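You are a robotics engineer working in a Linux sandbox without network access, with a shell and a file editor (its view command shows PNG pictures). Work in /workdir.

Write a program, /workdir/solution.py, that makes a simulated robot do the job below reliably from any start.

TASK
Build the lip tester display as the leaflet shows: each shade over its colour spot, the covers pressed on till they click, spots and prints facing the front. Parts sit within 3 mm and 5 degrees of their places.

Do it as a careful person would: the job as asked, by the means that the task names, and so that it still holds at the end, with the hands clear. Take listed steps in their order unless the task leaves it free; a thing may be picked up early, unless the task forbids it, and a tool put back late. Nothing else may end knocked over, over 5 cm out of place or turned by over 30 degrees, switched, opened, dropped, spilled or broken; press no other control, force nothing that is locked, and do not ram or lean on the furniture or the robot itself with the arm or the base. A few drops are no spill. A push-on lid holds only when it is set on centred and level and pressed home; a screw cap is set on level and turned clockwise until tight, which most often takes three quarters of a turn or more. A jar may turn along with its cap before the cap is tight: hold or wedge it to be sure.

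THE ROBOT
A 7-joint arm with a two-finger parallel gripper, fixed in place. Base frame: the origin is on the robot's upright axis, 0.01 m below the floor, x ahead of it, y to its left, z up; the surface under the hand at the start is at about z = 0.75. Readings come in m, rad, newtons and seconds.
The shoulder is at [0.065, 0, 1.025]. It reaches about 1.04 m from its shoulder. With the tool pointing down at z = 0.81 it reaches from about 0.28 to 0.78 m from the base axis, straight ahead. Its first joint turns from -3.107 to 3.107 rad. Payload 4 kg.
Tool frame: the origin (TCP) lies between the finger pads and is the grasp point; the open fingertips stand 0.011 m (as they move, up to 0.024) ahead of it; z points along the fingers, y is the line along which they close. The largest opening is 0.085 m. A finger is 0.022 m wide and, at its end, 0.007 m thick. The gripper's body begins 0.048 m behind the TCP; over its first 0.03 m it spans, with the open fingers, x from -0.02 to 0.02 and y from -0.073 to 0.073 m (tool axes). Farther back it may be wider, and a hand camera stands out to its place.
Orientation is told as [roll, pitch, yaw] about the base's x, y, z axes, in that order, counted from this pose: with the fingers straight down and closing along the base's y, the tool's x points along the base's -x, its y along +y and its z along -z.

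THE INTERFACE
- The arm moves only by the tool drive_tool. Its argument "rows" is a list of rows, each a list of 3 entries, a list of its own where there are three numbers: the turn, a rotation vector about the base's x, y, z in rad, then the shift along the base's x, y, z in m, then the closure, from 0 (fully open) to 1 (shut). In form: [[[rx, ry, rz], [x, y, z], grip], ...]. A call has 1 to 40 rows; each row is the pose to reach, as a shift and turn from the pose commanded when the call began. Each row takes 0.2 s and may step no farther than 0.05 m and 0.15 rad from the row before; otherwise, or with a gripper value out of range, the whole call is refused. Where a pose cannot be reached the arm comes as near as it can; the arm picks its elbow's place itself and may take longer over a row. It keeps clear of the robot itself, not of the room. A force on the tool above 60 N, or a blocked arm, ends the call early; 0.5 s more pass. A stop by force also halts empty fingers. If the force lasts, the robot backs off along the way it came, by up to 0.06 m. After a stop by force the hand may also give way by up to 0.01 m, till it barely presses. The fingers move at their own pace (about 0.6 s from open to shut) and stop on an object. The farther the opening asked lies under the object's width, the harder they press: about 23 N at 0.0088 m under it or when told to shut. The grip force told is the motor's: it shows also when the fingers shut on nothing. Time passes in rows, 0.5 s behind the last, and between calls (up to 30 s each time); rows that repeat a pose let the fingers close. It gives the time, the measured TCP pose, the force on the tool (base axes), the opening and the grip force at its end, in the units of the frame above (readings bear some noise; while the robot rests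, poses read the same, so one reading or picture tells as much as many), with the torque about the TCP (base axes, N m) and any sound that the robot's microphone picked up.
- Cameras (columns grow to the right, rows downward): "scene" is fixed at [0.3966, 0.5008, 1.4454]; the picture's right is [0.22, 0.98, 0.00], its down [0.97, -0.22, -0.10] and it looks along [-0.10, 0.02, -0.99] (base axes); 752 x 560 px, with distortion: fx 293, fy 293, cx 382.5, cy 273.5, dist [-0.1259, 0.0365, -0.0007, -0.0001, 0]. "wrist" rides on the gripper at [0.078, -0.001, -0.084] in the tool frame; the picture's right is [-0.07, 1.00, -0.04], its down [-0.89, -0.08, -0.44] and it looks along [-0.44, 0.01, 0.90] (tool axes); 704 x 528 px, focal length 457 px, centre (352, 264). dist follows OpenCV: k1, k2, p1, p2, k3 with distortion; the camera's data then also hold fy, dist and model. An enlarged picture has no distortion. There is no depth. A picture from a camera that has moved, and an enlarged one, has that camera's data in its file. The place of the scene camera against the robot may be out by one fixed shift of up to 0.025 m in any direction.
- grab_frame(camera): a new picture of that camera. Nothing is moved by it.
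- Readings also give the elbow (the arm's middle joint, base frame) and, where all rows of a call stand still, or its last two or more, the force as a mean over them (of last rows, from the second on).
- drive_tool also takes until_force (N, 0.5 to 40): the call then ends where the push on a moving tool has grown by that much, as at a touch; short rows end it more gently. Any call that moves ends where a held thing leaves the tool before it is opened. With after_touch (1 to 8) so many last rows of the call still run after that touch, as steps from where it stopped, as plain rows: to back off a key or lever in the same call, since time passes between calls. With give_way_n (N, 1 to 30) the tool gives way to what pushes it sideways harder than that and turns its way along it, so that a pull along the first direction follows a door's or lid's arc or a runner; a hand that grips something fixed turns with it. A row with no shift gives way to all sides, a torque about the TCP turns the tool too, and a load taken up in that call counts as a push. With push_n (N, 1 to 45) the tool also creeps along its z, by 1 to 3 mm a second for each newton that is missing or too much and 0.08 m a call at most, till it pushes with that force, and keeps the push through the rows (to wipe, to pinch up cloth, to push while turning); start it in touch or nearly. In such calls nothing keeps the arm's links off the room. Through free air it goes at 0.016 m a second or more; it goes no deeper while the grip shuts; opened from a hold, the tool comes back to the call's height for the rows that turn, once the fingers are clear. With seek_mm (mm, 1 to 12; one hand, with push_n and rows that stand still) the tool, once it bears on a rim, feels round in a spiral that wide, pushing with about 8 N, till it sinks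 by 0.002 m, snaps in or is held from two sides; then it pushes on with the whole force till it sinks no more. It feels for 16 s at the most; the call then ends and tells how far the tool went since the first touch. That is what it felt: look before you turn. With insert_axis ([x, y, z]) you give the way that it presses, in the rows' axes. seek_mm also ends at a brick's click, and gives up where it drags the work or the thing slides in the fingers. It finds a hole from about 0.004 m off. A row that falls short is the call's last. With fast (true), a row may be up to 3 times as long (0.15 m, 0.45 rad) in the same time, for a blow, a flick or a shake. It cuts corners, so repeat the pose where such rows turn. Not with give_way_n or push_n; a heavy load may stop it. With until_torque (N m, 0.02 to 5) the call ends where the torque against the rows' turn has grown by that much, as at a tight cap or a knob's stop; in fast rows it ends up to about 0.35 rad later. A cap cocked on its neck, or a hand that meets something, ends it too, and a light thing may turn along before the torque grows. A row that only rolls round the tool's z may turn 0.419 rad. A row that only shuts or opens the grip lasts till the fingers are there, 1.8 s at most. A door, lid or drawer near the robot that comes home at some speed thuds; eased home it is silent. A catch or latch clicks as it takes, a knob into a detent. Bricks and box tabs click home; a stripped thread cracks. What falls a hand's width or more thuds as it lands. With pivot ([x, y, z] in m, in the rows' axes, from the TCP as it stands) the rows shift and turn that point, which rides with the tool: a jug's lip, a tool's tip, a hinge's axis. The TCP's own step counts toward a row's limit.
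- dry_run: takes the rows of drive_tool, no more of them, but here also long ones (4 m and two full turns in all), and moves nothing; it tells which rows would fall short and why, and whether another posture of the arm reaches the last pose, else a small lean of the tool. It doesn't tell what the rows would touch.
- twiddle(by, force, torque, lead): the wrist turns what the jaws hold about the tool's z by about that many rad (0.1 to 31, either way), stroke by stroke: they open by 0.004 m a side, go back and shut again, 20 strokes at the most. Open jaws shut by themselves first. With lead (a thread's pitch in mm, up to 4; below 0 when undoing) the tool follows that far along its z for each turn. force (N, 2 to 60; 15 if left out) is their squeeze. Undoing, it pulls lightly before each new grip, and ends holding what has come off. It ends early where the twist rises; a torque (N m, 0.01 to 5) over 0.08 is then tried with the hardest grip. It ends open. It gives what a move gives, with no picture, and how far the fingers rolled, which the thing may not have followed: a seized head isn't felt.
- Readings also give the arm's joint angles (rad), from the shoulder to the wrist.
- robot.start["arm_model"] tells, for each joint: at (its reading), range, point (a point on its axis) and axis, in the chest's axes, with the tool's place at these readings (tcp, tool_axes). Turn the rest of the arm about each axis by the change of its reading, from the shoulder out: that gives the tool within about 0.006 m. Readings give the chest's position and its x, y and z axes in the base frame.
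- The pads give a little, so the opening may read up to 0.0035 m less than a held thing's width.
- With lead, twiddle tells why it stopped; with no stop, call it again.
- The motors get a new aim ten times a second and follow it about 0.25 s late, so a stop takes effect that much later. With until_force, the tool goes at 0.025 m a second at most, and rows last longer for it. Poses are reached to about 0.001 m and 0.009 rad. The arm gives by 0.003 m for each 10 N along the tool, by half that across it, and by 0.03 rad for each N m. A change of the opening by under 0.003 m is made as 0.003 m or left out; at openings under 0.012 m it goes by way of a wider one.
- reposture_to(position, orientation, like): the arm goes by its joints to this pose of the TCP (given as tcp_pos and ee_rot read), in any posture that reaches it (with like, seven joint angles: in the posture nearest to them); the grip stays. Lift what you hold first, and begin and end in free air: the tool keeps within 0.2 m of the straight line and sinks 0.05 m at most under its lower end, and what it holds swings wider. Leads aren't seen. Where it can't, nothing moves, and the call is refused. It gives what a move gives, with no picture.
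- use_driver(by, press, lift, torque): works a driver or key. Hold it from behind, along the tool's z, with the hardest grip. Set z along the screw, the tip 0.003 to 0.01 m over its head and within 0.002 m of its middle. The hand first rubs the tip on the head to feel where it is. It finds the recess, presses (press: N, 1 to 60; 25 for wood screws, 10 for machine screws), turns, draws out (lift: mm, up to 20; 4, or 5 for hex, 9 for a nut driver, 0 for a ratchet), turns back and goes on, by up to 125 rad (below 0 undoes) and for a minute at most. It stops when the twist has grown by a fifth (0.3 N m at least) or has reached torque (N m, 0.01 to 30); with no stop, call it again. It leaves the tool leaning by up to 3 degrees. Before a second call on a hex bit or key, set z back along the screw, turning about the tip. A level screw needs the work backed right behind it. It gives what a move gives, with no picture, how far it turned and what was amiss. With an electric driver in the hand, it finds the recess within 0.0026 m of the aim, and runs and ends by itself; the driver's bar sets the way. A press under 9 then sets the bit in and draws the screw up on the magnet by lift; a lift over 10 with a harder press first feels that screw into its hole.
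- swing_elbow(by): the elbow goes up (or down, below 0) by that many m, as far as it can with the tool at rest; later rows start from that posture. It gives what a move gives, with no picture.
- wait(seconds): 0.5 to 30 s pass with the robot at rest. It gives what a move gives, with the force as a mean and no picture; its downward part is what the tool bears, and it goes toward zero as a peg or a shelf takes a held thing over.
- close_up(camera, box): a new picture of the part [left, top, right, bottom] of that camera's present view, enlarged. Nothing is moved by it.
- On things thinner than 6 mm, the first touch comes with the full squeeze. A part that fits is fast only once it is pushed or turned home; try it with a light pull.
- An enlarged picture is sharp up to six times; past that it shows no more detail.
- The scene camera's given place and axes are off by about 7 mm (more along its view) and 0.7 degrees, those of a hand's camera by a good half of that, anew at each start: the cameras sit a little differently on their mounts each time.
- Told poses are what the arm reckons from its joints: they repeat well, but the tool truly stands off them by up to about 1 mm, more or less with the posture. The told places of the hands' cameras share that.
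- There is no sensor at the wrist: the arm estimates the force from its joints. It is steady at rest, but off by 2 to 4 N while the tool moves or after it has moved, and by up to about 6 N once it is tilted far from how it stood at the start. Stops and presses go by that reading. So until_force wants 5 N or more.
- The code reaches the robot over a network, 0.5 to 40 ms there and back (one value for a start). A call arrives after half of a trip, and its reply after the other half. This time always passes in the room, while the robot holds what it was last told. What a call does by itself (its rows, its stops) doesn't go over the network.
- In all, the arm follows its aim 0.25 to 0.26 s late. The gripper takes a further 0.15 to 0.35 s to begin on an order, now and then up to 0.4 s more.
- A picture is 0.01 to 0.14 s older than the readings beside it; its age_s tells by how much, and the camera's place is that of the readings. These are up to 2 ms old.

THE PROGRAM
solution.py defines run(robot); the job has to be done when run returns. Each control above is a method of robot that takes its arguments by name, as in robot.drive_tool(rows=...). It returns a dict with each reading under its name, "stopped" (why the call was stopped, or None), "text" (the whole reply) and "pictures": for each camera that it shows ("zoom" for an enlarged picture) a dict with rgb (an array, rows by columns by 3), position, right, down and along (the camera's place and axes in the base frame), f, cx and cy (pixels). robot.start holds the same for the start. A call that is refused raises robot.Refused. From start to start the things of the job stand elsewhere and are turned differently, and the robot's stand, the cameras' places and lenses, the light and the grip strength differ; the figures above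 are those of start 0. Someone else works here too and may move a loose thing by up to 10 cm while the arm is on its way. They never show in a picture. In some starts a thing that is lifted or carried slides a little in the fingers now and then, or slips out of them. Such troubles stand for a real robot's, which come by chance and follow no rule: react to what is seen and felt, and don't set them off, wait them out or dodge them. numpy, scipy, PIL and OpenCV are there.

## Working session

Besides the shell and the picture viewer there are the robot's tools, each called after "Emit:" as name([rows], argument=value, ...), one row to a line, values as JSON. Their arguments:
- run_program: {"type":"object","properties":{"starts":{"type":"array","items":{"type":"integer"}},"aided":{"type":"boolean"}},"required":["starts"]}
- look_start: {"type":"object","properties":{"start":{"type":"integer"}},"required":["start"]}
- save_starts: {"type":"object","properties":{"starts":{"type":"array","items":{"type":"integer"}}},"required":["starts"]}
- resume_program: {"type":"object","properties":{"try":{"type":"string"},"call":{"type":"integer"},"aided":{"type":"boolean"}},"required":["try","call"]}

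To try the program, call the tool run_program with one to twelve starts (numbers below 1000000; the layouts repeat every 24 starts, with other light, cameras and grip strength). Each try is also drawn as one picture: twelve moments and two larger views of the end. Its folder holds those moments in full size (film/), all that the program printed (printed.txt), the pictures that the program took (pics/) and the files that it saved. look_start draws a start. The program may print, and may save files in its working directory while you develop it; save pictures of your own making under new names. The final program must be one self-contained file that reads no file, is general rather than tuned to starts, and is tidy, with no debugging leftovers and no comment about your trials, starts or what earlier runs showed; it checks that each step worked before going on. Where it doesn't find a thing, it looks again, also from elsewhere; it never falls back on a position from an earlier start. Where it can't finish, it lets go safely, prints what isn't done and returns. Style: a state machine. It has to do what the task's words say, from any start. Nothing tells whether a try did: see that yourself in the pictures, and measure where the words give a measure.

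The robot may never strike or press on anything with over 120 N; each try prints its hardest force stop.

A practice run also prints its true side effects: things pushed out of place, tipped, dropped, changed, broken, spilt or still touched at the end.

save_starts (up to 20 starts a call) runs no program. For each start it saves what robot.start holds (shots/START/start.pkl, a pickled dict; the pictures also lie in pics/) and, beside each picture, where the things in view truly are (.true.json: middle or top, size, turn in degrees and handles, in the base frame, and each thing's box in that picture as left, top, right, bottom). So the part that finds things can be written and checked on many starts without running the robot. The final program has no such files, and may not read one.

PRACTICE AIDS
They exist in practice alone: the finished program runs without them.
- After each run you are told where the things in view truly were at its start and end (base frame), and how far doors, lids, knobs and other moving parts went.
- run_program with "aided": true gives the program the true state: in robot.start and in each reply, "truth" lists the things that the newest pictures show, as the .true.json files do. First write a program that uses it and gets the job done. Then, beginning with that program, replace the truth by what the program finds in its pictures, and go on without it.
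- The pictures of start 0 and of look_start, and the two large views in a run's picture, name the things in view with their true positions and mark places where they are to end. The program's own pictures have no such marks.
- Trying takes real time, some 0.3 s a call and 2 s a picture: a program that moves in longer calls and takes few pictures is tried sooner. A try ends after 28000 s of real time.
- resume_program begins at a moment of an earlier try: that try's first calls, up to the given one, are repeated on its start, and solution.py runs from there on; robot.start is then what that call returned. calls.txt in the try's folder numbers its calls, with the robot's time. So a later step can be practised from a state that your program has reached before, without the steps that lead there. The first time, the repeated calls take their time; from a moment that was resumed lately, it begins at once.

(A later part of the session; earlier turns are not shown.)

```bash
cd /workdir && wc -l src/* && cat build.py && cat dev/ed.py && cat src/10_head* src/20_kit*
```

```text
   146 src/10_head.py
   182 src/20_kit.py
   264 src/30_vision.py
   363 src/40_scene.py
   372 src/50_plan.py
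    64 src/60_arm.py
   331 src/70_scout.py
   500 src/80_job.py
  2222 total
"""python3 build.py [debug|none] : joins src/*.py; 'debug' appends dev/debug_tail.py"""
import glob, sys
text = '\n\n'.join(open(f).read().rstrip('\n') + '\n' for f in sorted(glob.glob('/workdir/src/*.py')))
open('/workdir/dev/sol.py', 'w').write(text)
mode = sys.argv[1] if len(sys.argv) > 1 else 'final'
if mode != 'none':
    open('/workdir/solution.py', 'w').write(text + ('' if mode == 'final' else '\n\n' + open(f'/workdir/dev/{mode}_tail.py').read()))
def sub(f,a,b,n=1):
    s=open(f).read(); assert s.count(a)>=1,(f,a); open(f,'w').write(s.replace(a,b,n))
def cut(f,a,b,new):
    s=open(f).read(); i=s.index(a); j=s.index(b,i) if b else len(s); open(f,'w').write(s[:i]+new+s[j:])
H,K,V,C,P,A,S,J=['/workdir/src/'+n+'.py' for n in '10_head 20_kit 30_vision 40_scene 50_plan 60_arm 70_scout 80_job'.split()]
D='/workdir/dev/debug_tail.py'
"""Builds the lip tester display.

The wrist camera finds the parts by fitting edge models of the kit, a planner chooses grasps that are in reach
and clear of everything seen, and each part is felt into its seat. A state machine runs the leaflet's steps.
Lengths are in metres, except in the kit's drawings, which are in millimetres at nominal size.
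Poses are 4 x 4 matrices in the base frame.
"""
import itertools
from collections import Counter, namedtuple
from contextlib import suppress
from functools import lru_cache, partial

import cv2
import numpy as np
from numpy.linalg import inv as inverse
from scipy.cluster.hierarchy import fclusterdata
from scipy.optimize import linear_sum_assignment
from scipy.spatial.transform import Rotation

X, Y, Z = np.eye(3)
MM = 0.001
QUARTER = np.pi / 2


class Trouble(Exception):
    """A step did not work out."""


def first_of(options):
    return next(filter(None, options), None)


# ---------------------------------------------------------------- geometry

def unit(v):
    v = np.asarray(v, float)
    return v / np.maximum(np.linalg.norm(v, axis=-1, keepdims=True), 1e-12)


def wrap(angle):
    return (angle + np.pi) % (2 * np.pi) - np.pi


def heading(v):
    return np.arctan2(v[1], v[0])


def level(angle):
    """The level unit vector with this heading."""
    return np.array([np.cos(angle), np.sin(angle), 0.0])


def between(a, b):
    return np.arccos(np.clip(unit(a) @ unit(b), -1, 1))


def turn(rotvec):
    return cv2.Rodrigues(np.asarray(rotvec, float))[0]


def rotvec_of(matrix):
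    return Rotation.from_matrix(matrix[:3, :3]).as_rotvec()


def pose(position=(0, 0, 0), axes=np.eye(3)):
    result = np.eye(4)
    result[:3, :3], result[:3, 3] = axes, position
    return result


def apply(frame, points):
    return np.asarray(points, float) @ frame[:3, :3].T + frame[:3, 3]


def shifted(frame, shift):
    return pose(frame[:3, 3] + shift, frame[:3, :3])


def turned(frame, rotvec, pivot):
    rotation = turn(rotvec)
    return pose(pivot + rotation @ (frame[:3, 3] - pivot), rotation @ frame[:3, :3])


def swing(a, b):
    """The smallest rotation vector that takes direction a to direction b."""
    return unit(np.cross(a, b)) * between(a, b)


def apart(a, b):
    """Distance and angle between two poses."""
    cosine = (np.sum(a[:3, :3] * b[:3, :3]) - 1) / 2
    return np.linalg.norm(a[:3, 3] - b[:3, 3]), np.arccos(np.clip(cosine, -1, 1))


class Solid:
    """A box, or a cylinder about its own z."""

    def __init__(self, frame, half, round_=False):
        self.frame, self.half, self.round = frame, np.asarray(half, float), round_
        self.centre, self.radius = frame[:3, 3], np.linalg.norm(half)

    def moved(self, frame):
        return Solid(frame @ self.frame, self.half, self.round)

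    def distance(self, points):
        """Signed distance of points from the surface."""
        q = np.abs((points - self.centre) @ self.frame[:3, :3])
        if self.round:
            q = np.stack([np.hypot(q[..., 0], q[..., 1]), q[..., 2]], -1) - self.half[1:]
        else:
            q = q - self.half
        return np.linalg.norm(np.maximum(q, 0), axis=-1) + np.minimum(q.max(-1), 0)

    def hides(self, points, eye, grow):
        """Which points have this solid, grown by a margin, between them and the eye."""
        half = self.half + grow
        start = (points - self.centre) @ self.frame[:3, :3]
        way = (eye - points) @ self.frame[:3, :3] + 1e-12
        a, b = (-half - start) / way, (half - start) / way
        enter, leave = np.minimum(a, b), np.maximum(a, b)
        if self.round:
            square = (way[:, :2] ** 2).sum(1)
            middle = -(start[:, :2] * way[:, :2]).sum(1) / square
            spread = middle ** 2 - ((start[:, :2] ** 2).sum(1) - half[0] ** 2) / square
            spread = np.sign(spread) * np.sqrt(np.abs(spread))
            enter[:, 0], leave[:, 0] = middle - spread, middle + spread
        return np.maximum(enter.max(1), 0) < np.minimum(leave.min(1), 1)

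    def surface(self, step):
        """Points all over the surface, about a step apart."""
        axes = [np.linspace(-1, 1, int(np.ceil(2 * h / step)) + 1) for h in self.half]
        grid = np.stack(np.meshgrid(*axes), -1).reshape(-1, 3)
        grid = grid[np.abs(grid).max(1) == 1]
        if self.round:
            grid[:, :2] = unit(grid[:, :2]) * np.abs(grid[:, :2]).max(1, keepdims=True)
        return apply(self.frame, grid * self.half)


def box(x, y, z, round_=False):
    """A solid from its spans in mm; a single number stands for a span to both sides."""
    spans = np.array([(-s, s) if np.isscalar(s) else sorted(s) for s in (x, y, z)], float) * MM
    return Solid(pose(spans.mean(1)), (spans[:, 1] - spans[:, 0]) / 2, round_)


def rod(radius, low, high):
    return box(radius, radius, (low, high), True)
# ---------------------------------------------------------------- the kit
# Each part has its origin in the middle of its foot, z up and its front toward -y.
# Edges are rows of a point and the edge's direction there.

def line(a, b, count):
    a, b = np.array(a, float), np.array(b, float)
    share = (np.arange(count)[:, None] + 1) / (count + 1)
    return np.hstack([(a + share * (b - a)) * MM, np.tile(unit(b - a), (count, 1))])


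def outline(corners, step):
    pairs = zip(corners, corners[1:])
    return np.vstack([line(a, b, max(1, round(np.linalg.norm(np.subtract(a, b)) / step))) for a, b in pairs])


def rectangle(width, depth, z, step, x=0.0, y=0.0):
    signs = [(-1, -1), (1, -1), (1, 1), (-1, 1), (-1, -1)]
    return outline([(x + i * width / 2, y + j * depth / 2, z) for i, j in signs], step)


def circle(radius, z, count, x=0.0, y=0.0):
    angle = np.arange(count) * 2 * np.pi / count
    cos, sin = np.cos(angle), np.sin(angle)
    return np.c_[(x + radius * cos) * MM, (y + radius * sin) * MM, np.full(count, z * MM), -sin, cos, 0 * angle]


def card_edges(width, thickness, height, step):
    corners = [(-width / 2, height), (-width / 2, 0), (width / 2, 0), (width / 2, height)]
    faces = [outline([(x, y, z) for x, z in corners], height / 8) for y in (-thickness / 2, thickness / 2)]
    ends = [line((x, -thickness / 2, z), (x, thickness / 2, z), 2) for x, z in corners]
    return [rectangle(width, thickness, height, step)] + faces + ends


class Kind:
    """The drawing of one kind of thing. Tubes are (radius, low, high) of round parts and give their silhouettes."""

    def __init__(self, name, edges, solids, tubes=()):
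        self.name, self.edges, self.solids, self.tubes = name, np.vstack(edges), solids, tubes
        self.height = max(s.centre[2] + s.half[2] for s in solids)
        self.skin = np.vstack([s.surface(0.006 if s.radius < 0.07 else 0.01) for s in solids])


POCKETS = (-60, -20, 20, 60)
TRAY_POCKETS = (-63, -21, 21, 63)
PANEL_PROFILE = [(-45, 0), (-45, 36), (-33, 36), (-33, 46), (-17, 46), (-17, 36), (-2, 36), (-2, 76), (13.5, 76),
                 (13.5, 86), (29.5, 86), (29.5, 76), (45, 76), (45, 0), (-45, 0)]

BASE = Kind('display base',
            [rectangle(230, 154, 24, 6), rectangle(9.6, 92, 24, 12, 95, 10), rectangle(9.6, 92, 24, 12, -95, 10),
             rectangle(164, 7.5, 24, 16, 0, 67), rectangle(123.5, 6.7, 24, 16, -40, -61.5),
             circle(15.2, 24, 20, 62, -55)],
            [box(115, 77, (0, 24))])
PANEL = Kind('side panel',
             [outline([(x, y, z) for y, z in PANEL_PROFILE], 5) for x in (-4, 4)]
             + [line((-4, y, z), (4, y, z), 3 if z else 6) for y, z in PANEL_PROFILE[1:]],
             [box(4, 45, (0, 36)), box(4, (-2, 45), (30, 76)), box(4, (-33, -17), (30, 47)),
              box(4, (13.5, 29.5), (70, 87))])
LIPSTICK_BAR, GLOSS_BAR = (
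    Kind(name,
         [rectangle(216, 38, 18, 6), rectangle(216, 38, 0, 12)]
         + [rectangle(9.1 + chamfer, 17.2 + chamfer, z, 5, x) for x in (-95, 95) for chamfer, z in ((0, 18), (3, 0))]
         + [line((x, y, 0), (x, y, 18), 4) for x in (-108, 108) for y in (-19, 19)]
         + [circle(radius + chamfer, z, 12, x) for x in POCKETS for chamfer, z in ((0, 17.4), (1.7, 18))],
         [box(108, 19, (0, 18))])
    for name, radius in (('lipstick bar', 10.9), ('gloss bar', 9.4)))
HEADER = Kind('header card', card_edges(160, 5, 200, 8), [box(80, 2.5, (0, 200))])
STRIP = Kind('price strip', card_edges(120, 4, 38, 6), [box(60, 2, (0, 38))])
LIPSTICK = Kind('lipstick',
                [circle(10.2, 0.5, 24), circle(10.4, 28, 24), circle(7, 48, 16), circle(2, 67, 4)],
                [rod(10.5, 0, 28), rod(7, 27, 48), rod(5.7, 47, 60), rod(2.5, 59, 67)],
                [(10.5, 0, 28), (7, 28, 48), (5.7, 48, 58)])
GLOSS = Kind('lip gloss', [circle(9, 0.5, 24), circle(9, 52, 16), circle(9, 81.3, 24)], [rod(9, 0, 81.5)],
             [(9, 0, 82)])
COVER = Kind('cover', [circle(10.4, 0, 32), circle(10.5, 42, 16), circle(10.5, 45.3, 24)], [rod(10.5, 0, 45.5)],
             [(10.4, 0, 45)])
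CUP = Kind('wand cup', [circle(13.7, 0.5, 28), circle(13.9, 49.7, 24), circle(11, 50, 20)],
           [rod(14, 0, 50), rod(9, 49, 63)], [(14, 0, 50)])
RACK = Kind('panel rack', [rectangle(190, 150, 26, 6, 0, 1.5)], [box(95, (-73.5, 76.5), (0, 26))])
FULL_RACK = Kind('full rack', [RACK.edges, rectangle(120, 4, 43, 10, 0, -56.5), rectangle(160, 5, 205, 10, 0, 56.5)],
                 RACK.solids)
TRAY = Kind('tester tray', [rectangle(173, 172, 14, 8)] + [circle(11.4, 14, 12, x, 2.5) for x in TRAY_POCKETS],
            [box(86.5, 86, (0, 14))])
BARS = (LIPSTICK_BAR, GLOSS_BAR)
BLOCKS = (*BARS, STRIP)
STOCK = {PANEL: 2, LIPSTICK_BAR: 1, GLOSS_BAR: 1, HEADER: 1, STRIP: 1, CUP: 1, GLOSS: 4, LIPSTICK: 4, COVER: 4}
BASE_SLOTS = ((PANEL, (-95, 10, 8)), (PANEL, (95, 10, 8)), (CUP, (62, -55, 8)), (STRIP, (-40, -61.5, 8)),
              (HEADER, (0, 67, 8)))
RACK_SLOTS = ((STRIP, -56.5, 0.0), (PANEL, -19.4, np.pi / 2), (PANEL, 19.4, np.pi / 2), (HEADER, 56.5, 0.0))


class Part:
    """A thing on the table and where it is believed to be."""

    def __init__(self, kind, frame, scale):
        self.kind, self.frame, self.scale = kind, frame, scale
        self.match = 0.0
        self.known = kind in (CUP, COVER)
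        self.colour = None
        self.holder = None
        self.views = []

    def at(self, frame):
        return Part(self.kind, frame, self.scale)

    def point(self, *place):
        """Where a place of the drawing is."""
        return apply(self.frame, np.array(place, float) * MM * self.scale)

    def seat(self, x, y, z, yaw=0.0):
        """The pose of something that stands at a place of the drawing."""
        return pose(self.point(x, y, z), self.frame[:3, :3] @ turn(Z * yaw))

    @property
    def centre(self):
        return self.point(0, 0, self.kind.height / MM / 2)

    @property
    def axis(self):
        return self.frame[:3, 2]

    @property
    def upright(self):
        return self.axis[2] > 0.9

    @property
    def roll(self):
        """If a bar or the strip lies on a wrong face, the turn about its length from its z to what is up."""
        x, y, z = self.frame[2, :3]
        rolls = self.kind in BLOCKS and abs(x) < 0.7
        return rolls * round(np.arctan2(-y, z) / QUARTER) * QUARTER

    def solids(self):
        return [Solid(self.frame @ pose(s.centre * self.scale), s.half * self.scale, s.round)
                for s in self.kind.solids]

    def skin(self):
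        return apply(self.frame, self.kind.skin * self.scale)

    def edges(self, eye):
        """Edge points and directions in the part's own frame, with the silhouettes that this eye sees."""
        edges = [self.kind.edges]
        eye = apply(inverse(self.frame), eye) / self.scale
        for radius, low, high in self.kind.tubes:
            ratio = radius * MM / max(np.hypot(eye[0], eye[1]), 1e-9)
            if ratio < 0.3:
                for side in (-1, 1):
                    rim = level(heading(eye) + side * np.arccos(ratio)) * radius
                    edges.append(line(rim + Z * low, rim + Z * high, round((high - low) / 5)))
        edges = np.vstack(edges)
        return edges[:, :3], edges[:, 3:]


# ---------------------------------------------------------------- the hand

OPEN = 0.085


def tip_reach(gap):
    """How far the fingertips stand ahead of the TCP at this opening."""
    return np.sqrt(0.057 ** 2 - (gap / 2 - 0.006) ** 2) - 0.0327


def link(a, b, width):
    """A bar of the finger's linkage between two joints (y, z)."""
    a, b = np.r_[0, a] * MM, np.r_[0, b] * MM
    along = unit(b - a)
    return box(width, 6.5, (-4, np.linalg.norm(b - a) / MM + 4)).moved(pose(a, np.c_[X, np.cross(along, X), along]))


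def finger_solids(gap):
    g, t = gap / 2 / MM, tip_reach(gap) / MM
    root, inner, outer = np.array([(13.2, -77.5), (g + 7.5, t - 44.5), (g + 25.5, t - 51)])
    knuckle = [np.interp(g, (0, 13.5, 42.5), places) for places in ((55.5, 59.5, 64), (-63.7, -70, -87.6))]
    finger = [box(11, (g, g + 7.5), (t - 37.5, t)), box(7.5, (g + 7, g + 13.3), (t - 40, t - 7)),
              link(inner, outer, 14), link(inner, (2 * inner + root) / 3, 14), link((3 * inner + 2 * root) / 5, root, 19.5),
              link(outer, knuckle, 14), link(knuckle, (35, -87), 7)]
    return [solid.moved(pose(axes=turn(Z * angle))) for solid in finger for angle in (0, np.pi)]


HAND_BODY = [box(15, 24, (-64, -49)), box(20, 43, (-100, -64)), box(30, 36, (-100, -78)), rod(41, -340, -96),
             box((60, 102), 22, (-135, -88)), box((38, 70), 10, (-142, -115)), box((38, 86), 47, (-180, -145)),
             box((-56, -28), 20, (-130, -86))]
```

```bash
cd /workdir && cat src/30_vision*
```

```text
# ---------------------------------------------------------------- pictures

class View:
    """A picture of the wrist camera. The mount is the correction of the camera's told pose, shared by all views."""

    def __init__(self, picture, mount, blockers=()):
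        axes = np.array([picture['right'], picture['down'], picture['along']]).T
        self.told = pose(picture['position'], turn(rotvec_of(axes)))
        self.mount, self.blockers = mount, list(blockers)
        self.focal, self.middle = picture['f'], np.array([picture['cx'], picture['cy']]) - 0.5
        self.rgb = np.asarray(picture['rgb'])
        self.size = np.array(self.rgb.shape[1::-1])
        self.tones = cv2.GaussianBlur(np.sqrt(self.rgb.astype(np.float32) + 6) * 16, (0, 0), 0.7)
        self.grain = np.median(np.linalg.norm(self.tones[::4, 2::4] - self.tones[::4, :-2:4], axis=2)) / 2

    @property
    def frame(self):
        return self.told @ self.mount

    @property
    def eye(self):
        return self.frame[:3, 3]

    def project(self, points):
        local = apply(inverse(self.frame), points)
        return local[..., :2] / np.maximum(local[..., 2:], 1e-3) * self.focal + self.middle

    def rays(self, pixels):
        return unit(np.c_[(pixels - self.middle) / self.focal, np.ones(len(pixels))] @ self.frame[:3, :3].T)

    def frames(self, points, border=4):
        pixels = self.project(points)
        return np.all((pixels > border) & (pixels < self.size - 1 - border), -1)

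    def sees(self, points, solids=(), own=()):
        """Which points are in the picture and hidden by nothing known."""
        return self.frames(points) & in_sight(points, self.eye, [(own, -0.0007), (solids, 0), (self.blockers, 0.0007)])

    def colours(self, points):
        pixels = self.project(points).astype(np.float32).reshape(-1, points.shape[-2], 2)
        found = cv2.remap(self.rgb, pixels, None, cv2.INTER_LINEAR, borderMode=cv2.BORDER_REPLICATE)
        return found.reshape(points.shape).astype(float)

    def edges_near(self, points, directions, reach):
        """Looks across each model edge. Gives the pixels found, the normals, the offsets and the strengths."""
        pixels = self.project(points)
        along = unit(self.project(points + directions * 1e-4) - pixels)
        across = along[:, ::-1] * [-1, 1]
        span = int(np.ceil(max(2.5, reach * self.focal / np.linalg.norm(points.mean(0) - self.eye))))
        steps = np.arange(-span - 2, span + 3)
        grid = (pixels[:, None, None] + steps[:, None] * across[:, None, None]
                + np.arange(-2, 3)[:, None, None] * along[:, None, None]).astype(np.float32)
        patch = cv2.remap(self.tones, grid.reshape(-1, len(steps), 2), None, cv2.INTER_LINEAR,
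                          borderMode=cv2.BORDER_REPLICATE).reshape(len(points), 5, len(steps), 3)
        profile = patch.mean(1)
        slope = np.linalg.norm(profile[:, 2:] - profile[:, :-2], axis=2) / 2
        askew = np.linalg.norm(patch[:, 3] - patch[:, 1], axis=2)[:, 2:-2] / 2
        here = slope[:, 1:-1]
        peaks = np.where((here >= slope[:, :-2]) & (here >= slope[:, 2:]) & (askew < 0.5 * here + self.grain), here, 0)
        best = (np.sqrt(peaks) * np.exp(-0.5 * (steps[2:-2] / span) ** 2)).argmax(1)
        rows = np.arange(len(points))
        before, top, after = (slope[rows, best + k] for k in range(3))
        offset = steps[best + 2] + np.clip((before - after) / np.minimum(before - 2 * top + after, -1e-6) / 2, -0.5, 0.5)
        return pixels + offset[:, None] * across, across, offset, peaks[rows, best] / (1.2 + 1.5 * self.grain)

    def from_above(self, corner, cell, size):
        """The picture laid on the level plane through the corner of a grid, and where it is valid."""
        local = inverse(self.frame)
        plane = np.c_[local[:3, 0] * cell, local[:3, 1] * cell, apply(local, corner)]
        warp = np.array([[self.focal, 0, self.middle[0]], [0, self.focal, self.middle[1]], [0, 0, 1]]) @ plane
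        valid = np.zeros(self.rgb.shape[:2], np.uint8)
        valid[4:-4, 4:-4] = 1
        for solid in self.blockers:
            corners = Solid(solid.frame, solid.half + 0.003).surface(1.0)
            if apply(local, corners)[:, 2].min() > 0.005:
                cv2.fillConvexPoly(valid, cv2.convexHull(self.project(corners).astype(np.int32)), 0)
        blur = 0.4 * cell * self.focal / (self.eye[2] - corner[2])
        tones = cv2.GaussianBlur(self.tones, (0, 0), blur) if blur > 0.5 else self.tones
        flags = cv2.INTER_LINEAR | cv2.WARP_INVERSE_MAP
        return cv2.warpPerspective(tones, warp, size, flags=flags), cv2.warpPerspective(valid, warp, size, flags=flags)


def in_sight(points, eye, groups):
    """Which points the eye can see past groups of (solids, margin)."""
    clear = np.ones(len(points), bool)
    middle = points.mean(0)
    spread, way = np.linalg.norm(points - middle, axis=1).max(), unit(eye - middle)
    for solids, margin in groups:
        for solid in solids:
            offset = solid.centre - middle
            if offset @ offset - (offset @ way) ** 2 < (solid.radius + spread + 0.004) ** 2:
                clear &= ~solid.hides(points, eye, margin)
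    return clear


def freedom(shifts=(), turns=()):
    """The ways in which a fit may move a part, each as long as it is likely to be."""
    return np.array([np.r_[v, 0, 0, 0] for v in shifts] + [np.r_[0, 0, 0, v] for v in turns])


def resting(part, slack=0.005, rise=0.0003, lean=0.0):
    """The freedom of a part that rests on something."""
    return freedom([X * slack, Y * slack, Z * rise], [Z * slack / np.ptp(part.kind.skin) * 3, X * lean, Y * lean])


def edge_equations(part, view, points, directions, reach):
    """For each edge found: its place, the gradient and size of its miss, and its weight."""
    places = apply(part.frame, points * part.scale)
    pixels, across, _, strength = view.edges_near(places, directions @ part.frame[:3, :3].T, reach)
    normals = unit(np.cross(view.rays(pixels), view.rays(pixels + across[:, ::-1] * [-1, 1])))
    noise = np.hypot(0.0003, 0.7 * np.linalg.norm(places.mean(0) - view.eye) / view.focal)
    weight = np.clip(strength - 0.8, 0, 1) * min(1.0, 30 / len(points)) / noise ** 2
    return places, normals, ((places - view.eye) * normals).sum(1), weight


def visible_edges(part, views, solids):
    found, own = [], part.solids()
    for view in views:
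        points, directions = part.edges(view.eye)
        places = apply(part.frame, points * part.scale)
        if view.frames(places).sum() >= 8:
            seen = view.sees(places, solids, own)
            if seen.sum() >= 8:
                found.append((view, points[seen], directions[seen]))
    return found


def agreement(part, sightings):
    """The share of the part's visible edges that the pictures bear out."""
    marks = [np.zeros(4)]
    for view, points, directions in sightings:
        places = apply(part.frame, points * part.scale)
        _, _, offset, strength = view.edges_near(places, directions @ part.frame[:3, :3].T, 0.001)
        near = np.abs(offset) < max(1.2, 0.0011 * view.focal / np.linalg.norm(places.mean(0) - view.eye))
        marks.append(near * np.clip(strength - 0.5, 0, 1))
    return np.concatenate(marks).mean()


def fit(part, views, ways, solids=(), reach=0.004, sizing=0.0, mounting=0.0):
    """Moves a part until its edges lie on those in the pictures, and notes how well they then agree.

    With sizing its scale is fitted too, with mounting the camera's mount.
    """
    total = np.zeros(len(ways) + 7)
    reaches = [r for r in (0.016, 0.012, 0.008, 0.006, 0.004, 0.003, 0.002, 0.0015, 0.001) if r <= reach]
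    sightings = visible_edges(part, views, solids)
    for span in reaches if sightings else ():
        rows, misses, weights, centre = [], [], [], part.centre
        for view, points, directions in sightings:
            places, normals, miss, weight = edge_equations(part, view, points, directions, span)
            camera = view.frame[:3, :3]
            rows.append(np.c_[np.c_[normals, np.cross(places - centre, normals)] @ ways.T,
                              ((places - part.frame[:3, 3]) * normals).sum(1) * sizing,
                              -normals @ camera * 0.004 * mounting,
                              -np.cross(places - view.eye, normals) @ camera * 0.008 * mounting])
            misses.append(miss)
            weights.append(weight)
        rows, misses, weights = np.vstack(rows), np.concatenate(misses), np.concatenate(weights)
        step = np.zeros(len(total))
        for softness in (1.0, 0.6, 0.4, 0.4):
            trust = weights / (1 + ((misses + rows @ step) / (softness * span)) ** 2) ** 2
            step = -np.linalg.solve((rows.T * trust) @ rows + np.eye(len(total)), (rows.T * trust) @ misses + total)
        total += step
        motion = step[:-7] @ ways
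        part.frame = shifted(turned(part.frame, motion[3:], centre), motion[:3])
        part.scale *= 1 + step[-7] * sizing
        if mounting:
            views[0].mount[:] = views[0].mount @ pose(step[-6:-3] * 0.004 * mounting, turn(step[-3:] * 0.008 * mounting))
    part.match = agreement(part, visible_edges(part, views, solids) if reach > 0.002 else sightings)
    return part


def end_agreement(part, views, solids):
    """The agreement of only those edges that run across the part's length."""
    length = np.ptp(part.kind.skin, axis=0).argmax()
    return agreement(part, [(view, points[across], directions[across])
                            for view, points, directions in visible_edges(part, views, solids)
                            for across in [np.abs(directions[:, length]) < 0.1] if across.any()])


def firmness(tube, view):
    """How well the view bears out that a held tube's ends are still where they were when it was taken."""
    return end_agreement(fit(tube.at(tube.frame), [view], freedom(np.eye(3) * 0.0005), reach=0.0015), [view], ())


BLUISH = unit([-0.4, -0.3, 1])


class Chart:
    """The directions of edges on level planes, averaged over views, in which parts are searched by template."""

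    def __init__(self, views, low, high, cell):
        self.views, self.low, self.cell = views, np.array(low[:2], float), cell
        self.size = tuple(int(n) for n in np.ceil((np.array(high[:2]) - self.low) / cell))
        self.layers = {}

    def layer(self, height):
        key = round(height / 0.002)
        if key not in self.layers:
            total, count = 0, 0
            for view in self.views:
                tones, valid = view.from_above(np.r_[self.low, height], self.cell, self.size)
                dx, dy = (cv2.Sobel(tones, cv2.CV_32F, i, 1 - i, scale=1 / 8) for i in (1, 0))
                xx, yy, xy = (np.einsum('ijk,ijk->ij', a, b) for a, b in ((dx, dx), (dy, dy), (dx, dy)))
                valid = cv2.erode(valid, np.ones((3, 3))).astype(np.float32)
                total = total + np.dstack([xx - yy, 2 * xy]) * (valid / (xx + yy + (3 + view.grain) ** 2))[..., None]
                count = count + valid
            self.layers[key] = (total / (count + 0.3)[..., None]).astype(np.float32)
        return self.layers[key]

    def outline_scores(self, part, yaws):
        """For each yaw, how well the part's level edges fit at each cell."""
        points, directions = part.edges(Z * 100)
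        places, directions = apply(part.frame, points * part.scale), directions @ part.frame[:3, :3].T
        keep = (np.abs(directions[:, 2]) < 0.1) & (places[:, 2] > part.skin()[:, 2].min() + 0.003)
        places, directions = places[keep], directions[keep]
        half = int(np.linalg.norm(places[:, :2], axis=1).max() / self.cell) + 2
        heights = places[:, 2].round(4)
        layers = {h: cv2.copyMakeBorder(self.layer(h), *[half] * 4, cv2.BORDER_CONSTANT) for h in set(heights)}
        for yaw in yaws:
            cells = np.round((places @ turn(Z * yaw).T)[:, :2] / self.cell).astype(int) + half
            angle = 2 * (np.arctan2(directions[:, 1], directions[:, 0]) + yaw)
            score = 0
            for height, layer in layers.items():
                template, mine = np.zeros((2 * half + 1, 2 * half + 1, 2), np.float32), heights == height
                np.add.at(template, (cells[mine, 1], cells[mine, 0]), -np.c_[np.cos(angle), np.sin(angle)][mine])
                score = score + cv2.matchTemplate(layer, template / len(places), cv2.TM_CCORR)
            yield score

    def stripe_scores(self, part, yaws):
        """For each yaw, how far a patch the size of the lying tube stands out in colour from all round it."""
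        tones, valid = zip(*(view.from_above(np.r_[self.low, part.centre[2]], self.cell, self.size) for view in self.views))
        tones = sum(t * v[..., None] for t, v in zip(tones, valid)) / np.maximum(sum(valid), 1)[..., None]
        tones -= 0.8 * tones.mean(2, keepdims=True)
        length, radius = np.array([part.kind.height / 2, part.kind.solids[0].half[0]]) * part.scale / self.cell
        half = int(length + 2 * radius)
        y, x = np.mgrid[-half:half + 1, -half:half + 1]
        covered = cv2.erode(np.minimum(sum(valid), 1), np.ones((half, half)))
        for yaw in yaws:
            along, across = (x * np.cos(yaw) + y * np.sin(yaw)) / length, (y * np.cos(yaw) - x * np.sin(yaw)) / radius
            middle = (np.abs(along) < 0.8) & (np.abs(across) < 0.8)
            around = [(np.abs(along) < 0.8) & (np.abs(across - side) < 0.35) for side in (-1.45, 1.45)]
            around += [(np.abs(along - side) < 0.15) & (np.abs(across) < 0.8) for side in (-1.15, 1.15)]
            steps = np.array([cv2.filter2D(tones, -1, middle / middle.sum() - patch / patch.sum()) for patch in around])
            steps = (steps * (BLUISH if part.kind is COVER else unit(steps.sum(0)))).sum(3)
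            yield covered * (steps[:2].min(0) + steps.min(0))

    def search(self, part, yaws, count, by_colour=False):
        """The best places for a part whose middle is at x = y = 0, as copies of it, shifted and turned about z."""
        best, best_yaw = np.zeros(self.size[::-1], np.float32), np.zeros(self.size[::-1])
        scores = self.stripe_scores if by_colour else self.outline_scores
        for yaw, score in zip(yaws, scores(part, yaws)):
            best_yaw[score > best] = yaw
            best = np.maximum(best, score)
        found = []
        for _ in range(count):
            _, score, _, (i, j) = cv2.minMaxLoc(best)
            if score <= 0:
                break
            place = np.r_[self.low + np.array([i, j]) * self.cell, 0]
            found.append(part.at(pose(place, turn(Z * best_yaw[j, i])) @ part.frame))
            found[-1].match = score
            cv2.circle(best, (i, j), int(0.012 / self.cell), 0, -1)
        return found
```

```bash
cd /workdir && cat src/40_scene*
```

```text
# ---------------------------------------------------------------- colours

def tint(rgb):
    """A colour without its brightness."""
    rgb = np.asarray(rgb, float) + 4
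    return rgb / rgb.sum(-1, keepdims=True)


def pair_shades(spots, tubes):
    """For each spot the index of the tube with its shade, and how clearly (about 1) the least clear two differ."""
    spots, tubes = (np.c_[tint(rgb), 0.12 * np.log(np.sum(rgb, axis=1) + 12)] for rgb in (spots, tubes))
    order = linear_sum_assignment(((spots[:, None] - tubes) ** 2).sum(2))[1]
    steps = [a - b for a, b in itertools.combinations(np.stack([spots, tubes[order]], 1), 2)]
    return order, min((spot @ tube / (spot @ spot) for spot, tube in steps), default=1.0)


def side_colour(part, views, solids, low, high):
    """The colour of a round part's side between two heights of its drawing, or None where no view shows it."""
    samples = []
    for view in views:
        eye = apply(inverse(part.frame), view.eye)
        if np.hypot(eye[0], eye[1]) > 0.3 * abs(eye[2]):
            points = np.array([part.point(*level(heading(eye) + side) * part.kind.tubes[0][0] + Z * z)
                               for side in (-0.6, -0.3, 0.3, 0.6) for z in np.linspace(low, high, 6)])
            samples.extend(view.colours(points)[view.sees(points, solids)])
    return np.median(samples, axis=0) if len(samples) > 8 else None


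def face_colours(part, views, solids, places, normal):
    """The colours at places of a flat face in the view that shows them best, or None."""
    points, normal = np.array([part.point(*place) for place in places]), part.frame[:3, :3] @ normal
    for view in sorted(views, key=lambda v: -unit(v.eye - points.mean(0)) @ normal):
        if unit(view.eye - points.mean(0)) @ normal > 0.22 and view.sees(points, solids).all():
            return view.colours(points)
    return None


def spot_colours(bar, views, solids):
    """The colours of the spots on the bar's front: none if it is plain, None if it is not seen."""
    places = [(x + dx, -19, z) for x in POCKETS + (-80, -40, 40, 80) for dx in (-4, 0, 4) for z in (8, 9, 10)]
    colours = face_colours(bar, views, solids, places, -Y)
    if colours is None:
        return None
    colours = np.median(colours.reshape(8, 9, 3), axis=1)
    contrast = np.linalg.norm(tint(colours[:4]) - np.median(tint(colours[4:]), axis=0), axis=1)
    return list(colours[:4]) if np.median(contrast) > 0.09 else []


def whiteness(bar, solids):
    """How far its bright top and wide pockets speak for a bar being the lipstick bar."""
    wide, narrow = (fit(Part(kind, bar.frame, bar.scale), bar.views, resting(bar, 0.001), solids, 0.002).match
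                    for kind in BARS)
    points = np.array([bar.point(x, y, 18) for x in (-80, -40, 0, 40, 80) for y in (-12, 12)])
    shades = [shade for view in bar.views for shade in view.colours(points)[view.sees(points, solids)].mean(1)]
    return wide - narrow + (0.3 * np.log(np.percentile(shades, 30) / 150) if shades else 0)


def turned_over(part, axis):
    """A copy of the part, turned half round about one of its own axes through its middle."""
    return part.at(turned(part.frame, part.frame[:3, :3] @ axis * np.pi, part.centre))


def printed_poses(card, views, solids):
    """The card's poses with lettering high on this face: none if it is plain, None if it is not seen."""
    width, thickness, height = card.kind.solids[0].half / MM * 2
    heights = np.linspace(max(25, height * 0.6), height * 0.88, 8)
    places = [(x, -thickness / 2, z) for x in np.linspace(-0.3, 0.3, 30) * width for z in heights]
    found = []
    for trial in [card] + [turned_over(card, Y)] * (not card.upright):
        colours = face_colours(trial, views, solids, places, -Y)
        if colours is None:
            return None
        shades = np.log(colours.sum(1) + 30).reshape(-1, len(heights))
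        if np.abs(np.diff(shades, axis=0)).mean(0).max() > 0.085:
            found.append(trial.frame)
    return found


# ---------------------------------------------------------------- fitting parts as they rest

def ranked(parts):
    return sorted(parts, key=lambda part: -part.match)


def best_of(parts):
    return ranked(parts)[0]


def fit_propped(part, views, solids):
    """A fitted copy of a part that lies, maybe with one end up on something."""
    views = [view for view in views if view.frames(part.centre)]
    sizes = np.ptp(part.kind.skin, axis=0)
    if part.kind.tubes:
        tilts = [np.cross(Z, part.axis) * rise + Z * yaw for rise in (0, -0.33, 0.33) for yaw in (0, -0.25, 0.25)]
    else:
        tilts = [0 * Z] + [np.cross(Z, axis) * rise / size for axis, size in zip(part.frame[:3, :3].T, sizes)
                           for rise in (-0.048, -0.032, -0.016, 0.016, 0.032, 0.048)
                           if abs(axis[2]) < 0.7 and abs(rise) < 0.6 * size]
    ways, reach = resting(part, 0.004, 0.005, 0.2), 0.006 if part.kind.tubes else 0.012
    return best_of(fit(part.at(turned(part.frame, tilt, part.centre)), views, ways, solids, reach) for tilt in tilts)


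def fit_lying(part, views, solids):
    """A fitted copy of a lying part. Shape or colour tells its top from its foot."""
    ways, height = resting(part, 0.003, 0.004, 0.1), part.kind.height / MM

    def support(trial):
        return (trial.match - 0.5) * sum(len(points) for _, points, _ in visible_edges(trial, views, solids))

    trials = [part] + [turned_over(part, X)] * (part.kind in (LIPSTICK, CUP, *BARS))
    trials = [fit_propped(trial, views, solids) for trial in trials]
    part = max(trials, key=support) if part.kind in BARS else best_of(trials)
    if part.match < 0.3:
        return part
    if part.kind in (COVER, GLOSS):
        fit(part, views, ways, solids)
        foot, top = (side_colour(part, views, solids, z, z + 2) for z in (1, height - 3))
        if foot is not None and top is not None and (tint(top).min() < tint(foot).min()) != (part.kind is COVER):
            part = turned_over(part, X)
    fit(part, views, ways, solids, 0.003)
    if part.roll:
        part.match = min(part.match, end_agreement(part, views, solids) + 0.2)
    return part


def tipped(part, axis, moves):
    """Copies of a part tipped over the edges of its foot at both ends of an axis, so far that it moves this much."""
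    half = part.kind.solids[0].half @ axis
    for side, move in itertools.product((-1, 1), moves):
        rotvec = part.frame[:3, :3] @ np.cross(Z, axis) * side * move / max(2 * half, part.kind.height)
        yield part.at(turned(part.frame, rotvec, part.point(*axis * side * half / MM)))


def fit_standing(part, views, solids, slack):
    """A fitted copy of a standing part. The header may lean in its slot."""
    trials, ways = [part.at(part.frame)], resting(part, slack)
    if part.kind is HEADER:
        trials += tipped(part, Y, (0.004, 0.008, 0.012))
        ways = np.vstack([ways, np.r_[-0.1 * part.frame[:3, 1], part.frame[:3, 0]] * 0.03])
    return best_of(fit(trial, views, ways, solids, slack) for trial in trials)


def fit_askew(part, views, solids):
    """A fitted copy of a standing part whose foot may have caught on a rim."""
    ways = resting(part, 0.003, 0.003, 0.004 / np.ptp(part.kind.skin))
    trials = (trial for axis in (X, Y) for trial in tipped(part, axis, (0.005, 0.01, 0.016, 0.024)))
    return best_of(fit(trial, views, ways, solids) for trial in trials)


# ---------------------------------------------------------------- other things on the table

def textured_points(views):
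    """Points in space from features that two views share."""
    sift, matcher, points = cv2.SIFT_create(700), cv2.BFMatcher(), [np.zeros((0, 3))]
    features = [(view, *sift.detectAndCompute(cv2.cvtColor(view.rgb, cv2.COLOR_RGB2GRAY), None)) for view in views]
    for (a, keys_a, marks_a), (b, keys_b, marks_b) in itertools.combinations(features, 2):
        if min(len(keys_a), len(keys_b)) < 10 or not 0.08 < np.linalg.norm(a.eye - b.eye) < 0.4:
            continue
        pairs = [m for m, n in matcher.knnMatch(marks_a, marks_b, k=2) if m.distance < 0.8 * n.distance]
        if pairs:
            ray_a = a.rays(np.array([keys_a[m.queryIdx].pt for m in pairs]))
            ray_b = b.rays(np.array([keys_b[m.trainIdx].pt for m in pairs]))
            normal, base = np.cross(ray_a, ray_b), b.eye - a.eye
            depth = (np.cross(base, ray_b) * normal).sum(1) / np.maximum((normal ** 2).sum(1), 1e-9)
            good = (np.abs(unit(normal) @ base) < 0.0012) & (depth > 0.1) & (depth < 0.8)
            points.append((a.eye + depth[:, None] * ray_a)[good])
    return np.unique(np.vstack(points).round(3), axis=0)


def board_through(points, floor):
    """The leaning board that most of the points lie on, or None."""
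    triples = points[np.random.default_rng(0).integers(len(points), size=(300, 3))]
    normals = unit(np.cross(triples[:, 1] - triples[:, 0], triples[:, 2] - triples[:, 0]))
    on = np.abs(normals @ points.T - (normals * triples[:, 0]).sum(1, keepdims=True)) < 0.004
    on &= (np.hypot(normals[:, 0], normals[:, 1]) > 0.4)[:, None]
    points = points[on[on.sum(1).argmax()]]
    if len(points) < 15:
        return None
    middle = points.mean(0)
    normal = np.linalg.svd(points - middle, full_matrices=False)[2][2]
    normal *= np.sign(normal[2])
    across = unit(np.cross(Z, normal))
    up = np.cross(normal, across)
    foot = middle + up * (floor - middle[2]) / up[2]
    along = (points - foot) @ across / MM
    return box((along.min() - 45, along.max() + 45), (-10, 420), (-60, 2)).moved(pose(foot, np.c_[across, up, normal]))


def clutter_in(views, known, floor):
    """Solids for the printed things that are not of the kit: leaflets and cartons."""
    points = textured_points(views)
    keep = points[:, 2] > floor + 0.012
    for solid in known:
        keep &= solid.distance(points) > 0.015
    points, solids = points[keep], []
    if len(points) < 2:
        return solids
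    groups = fclusterdata(points, 0.07, 'distance')
    for group in (points[groups == label] for label in np.unique(groups)):
        if len(group) >= 15 and group[:, 2].max() > floor + 0.07:
            solids.append(board_through(group, floor))
        elif len(group) >= 8 and np.median(group[:, 2]) < floor + 0.06:
            middle = np.median(group, axis=0)
            solids.append(rod(28, (floor - middle[2]) / MM, 0).moved(pose(middle)))
    return [solid for solid in solids if solid]


# ---------------------------------------------------------------- the table

STANDING, LYING, ROLLED = np.eye(3), turn(Y * QUARTER), turn(X * QUARTER)
FOUND = 0.5


def tumbles(kind):
    """The attitudes in which a kind of part is looked for when it does not stand as it should."""
    if kind.tubes:
        return [LYING]
    return {PANEL: [LYING, LYING.T, STANDING], HEADER: [STANDING]}.get(kind, [STANDING, ROLLED])


class Place:
    """Where a part may be put: its pose on a holder, or on the table, and how deep it goes in."""

    def __init__(self, holder, frame, depth=None):
        self.holder, self.local, self.depth = holder, frame, depth or 0.0
        if holder:
            self.local = inverse(holder.frame) @ frame
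            self.depth = depth or max(0.0, holder.kind.height * holder.scale - self.local[2, 3])

    @property
    def frame(self):
        return self.holder.frame @ self.local if self.holder else self.local


class Scene:
    """All that is known about the table."""

    def __init__(self, base):
        self.base, self.parts, self.clutter, self.vacant, self.missed = base, [base], [], [], {}
        self.floor, self.scale = base.frame[2, 3], base.scale

    def all(self, kind):
        return [part for part in self.parts if part.kind is kind]

    @property
    def rack(self):
        return self.all(RACK)[0]

    def lacks(self, kind):
        return len(self.all(kind)) < STOCK[kind]

    def add(self, part, holder=None):
        part.holder = holder
        self.parts.append(part)
        return part

    def group(self, part):
        """The part and all that it carries."""
        return [part] + [p for child in self.parts if child.holder is part for p in self.group(child)]

    def move(self, part, frame):
        change = frame @ inverse(part.frame)
        for member in self.group(part):
            member.frame = change @ member.frame

    def solids(self, but=()):
        return [solid for part in self.parts if part not in but for solid in part.solids()]

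    def obstacles(self, but=()):
        table = Solid(pose(Z * (self.floor - 0.1)), (3, 3, 0.1))
        return [*self.solids(but), *self.clutter, *itertools.chain(*self.missed.values()), table]

    def holder_of(self, part):
        """The base, rack or tray that a part stands on, or None."""
        return next((holder for holder in self.parts if holder.kind in (BASE, RACK, TRAY)
                     and holder.solids()[0].distance(np.r_[part.centre[:2], holder.centre[2]]) < 0), None)

    def forget(self, part):
        self.parts = [other for other in self.parts if other not in self.group(part)]

    def miss(self, part):
        """Forgets a part that is not seen any more. The arm keeps clear of its place till it turns up."""
        self.missed[part.kind] = part.solids()
        self.forget(part)

    def lift(self, part):
        """Notes that a part has left its place."""
        if not part.holder:
            self.vacant += [part.point(x, 0, 0) for x in (-60, 0, 60)] if part.kind in BARS else [part.centre]
        part.holder = None

    def stops(self, part):
        """Places where a part can be put down for a new grip."""
        if part.kind in (PANEL, HEADER, STRIP):
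            slots = [(self.rack, (0, y, 5), yaw) for kind, y, yaw in RACK_SLOTS if kind is part.kind]
            slots += [(self.base, foot, 0.0) for kind, foot in BASE_SLOTS if kind is part.kind]
            places = [Place(holder, holder.seat(*foot, yaw + half))
                      for holder, foot, yaw in slots for half in (0, np.pi)]
        else:
            attitudes = STANDING, LYING.T if part.kind.tubes and part.kind is not CUP else turn(Z * QUARTER)
            laid = [self.laid(part.kind, turn(Z * heading(spot - SHOULDER)) @ attitude, spot, self.floor)
                    for spot in self.vacant for attitude in attitudes]
            places = [Place(None, each.frame) for each in laid]
        others = [solid for other in self.parts if other is not part for solid in other.solids()] + self.clutter

        def free(place):
            skin = part.at(place.frame).skin()
            skin = skin[skin[:, 2] > self.floor + 0.035] if place.holder else skin
            return all(solid.distance(skin).min() > (0.002 if place.holder else 0.025) for solid in others)

        return sorted(filter(free, places), key=lambda place: abs(np.linalg.norm(place.frame[:2, 3]) - 0.55))[:10]

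    def stands(self, part):
        """Places where a bar or the strip that has tumbled can be stood on end."""
        if part.upright or part.kind not in BLOCKS:
            return []
        feet = self.stops(part) if part.kind is STRIP else [
            Place(self.base, self.base.seat(0, 33, 24, yaw)) for yaw in np.arange(8) * np.pi / 4]
        ends = [self.laid(part.kind, end, np.zeros(2), 0).frame for end in (LYING, LYING.T)]
        return [Place(foot.holder, foot.frame @ end, foot.depth) for foot in feet for end in ends]

    def laid(self, kind, attitude, spot, height):
        """A part that rests in this attitude on a surface, with its middle over a spot."""
        part = Part(kind, pose(axes=attitude), self.scale)
        return part.at(pose(np.r_[spot[:2] - part.centre[:2], height - part.skin()[:, 2].min()], attitude))

    def places(self, kind, chart, count, attitude, height, by_colour=False):
        """The likeliest places of a kind of thing at a height (mm) over the table that no known part takes up."""
        yaws, solids = np.arange(0, 2 * np.pi, 2.5 * chart.cell / np.ptp(kind.skin, axis=0).max()), self.solids()
        if kind.tubes:
            yaws = [0.0] if attitude is STANDING else np.radians(np.arange(0, 180, 12))
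        model = self.laid(kind, attitude, np.zeros(2), self.floor + height * MM * self.scale)
        places = chart.search(model, yaws, 2 * count + 100, by_colour)
        return itertools.islice((place for place in places if not self.taken(place, solids)), count)

    def standing(self, kind, chart, count):
        """Candidates for a thing that stands, fitted to the chart's views, the best first."""
        heights = {COVER: (14, 0, 24), GLOSS: (5,), PANEL: (5,), HEADER: (5,), STRIP: (5,)}.get(kind, (0,))
        solids = self.solids()
        return ranked(fit(part, chart.views, resting(part, 0.003), solids)
                      for height in heights for part in self.places(kind, chart, count, STANDING, height))

    def tumbled(self, kind, chart):
        """Candidates for a part that lies or leans, fitted to the chart's views, the best first."""
        heights, by_colour = ((3, 12, 24), (False, True)) if kind.tubes else ((0, 12, 24, 36, 48), (False,))
        solids = self.solids()
        return ranked(fit_lying(part, chart.views, solids)
                      for options in itertools.product(tumbles(kind), heights, by_colour)
                      for part in self.places(kind, chart, 4, *options))

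    def taken(self, part, solids):
        """Whether the part would be sunk into the table, or its middle in or against one of the solids."""
        room = 0.6 * part.kind.solids[0].half.min()
        return part.skin()[:, 2].min() < self.floor - 0.005 or any(
            np.linalg.norm(s.centre - part.centre) < s.radius + room and s.distance(part.centre) < room for s in solids)

    def adopt(self, candidates, count):
        """Adds the best of the candidates that keep clear of each other, up to a count."""
        added = []
        for part in ranked(candidates):
            if len(added) < count and part.match > FOUND and not self.taken(part, self.solids()):
                added.append(self.add(part))
        return added
```

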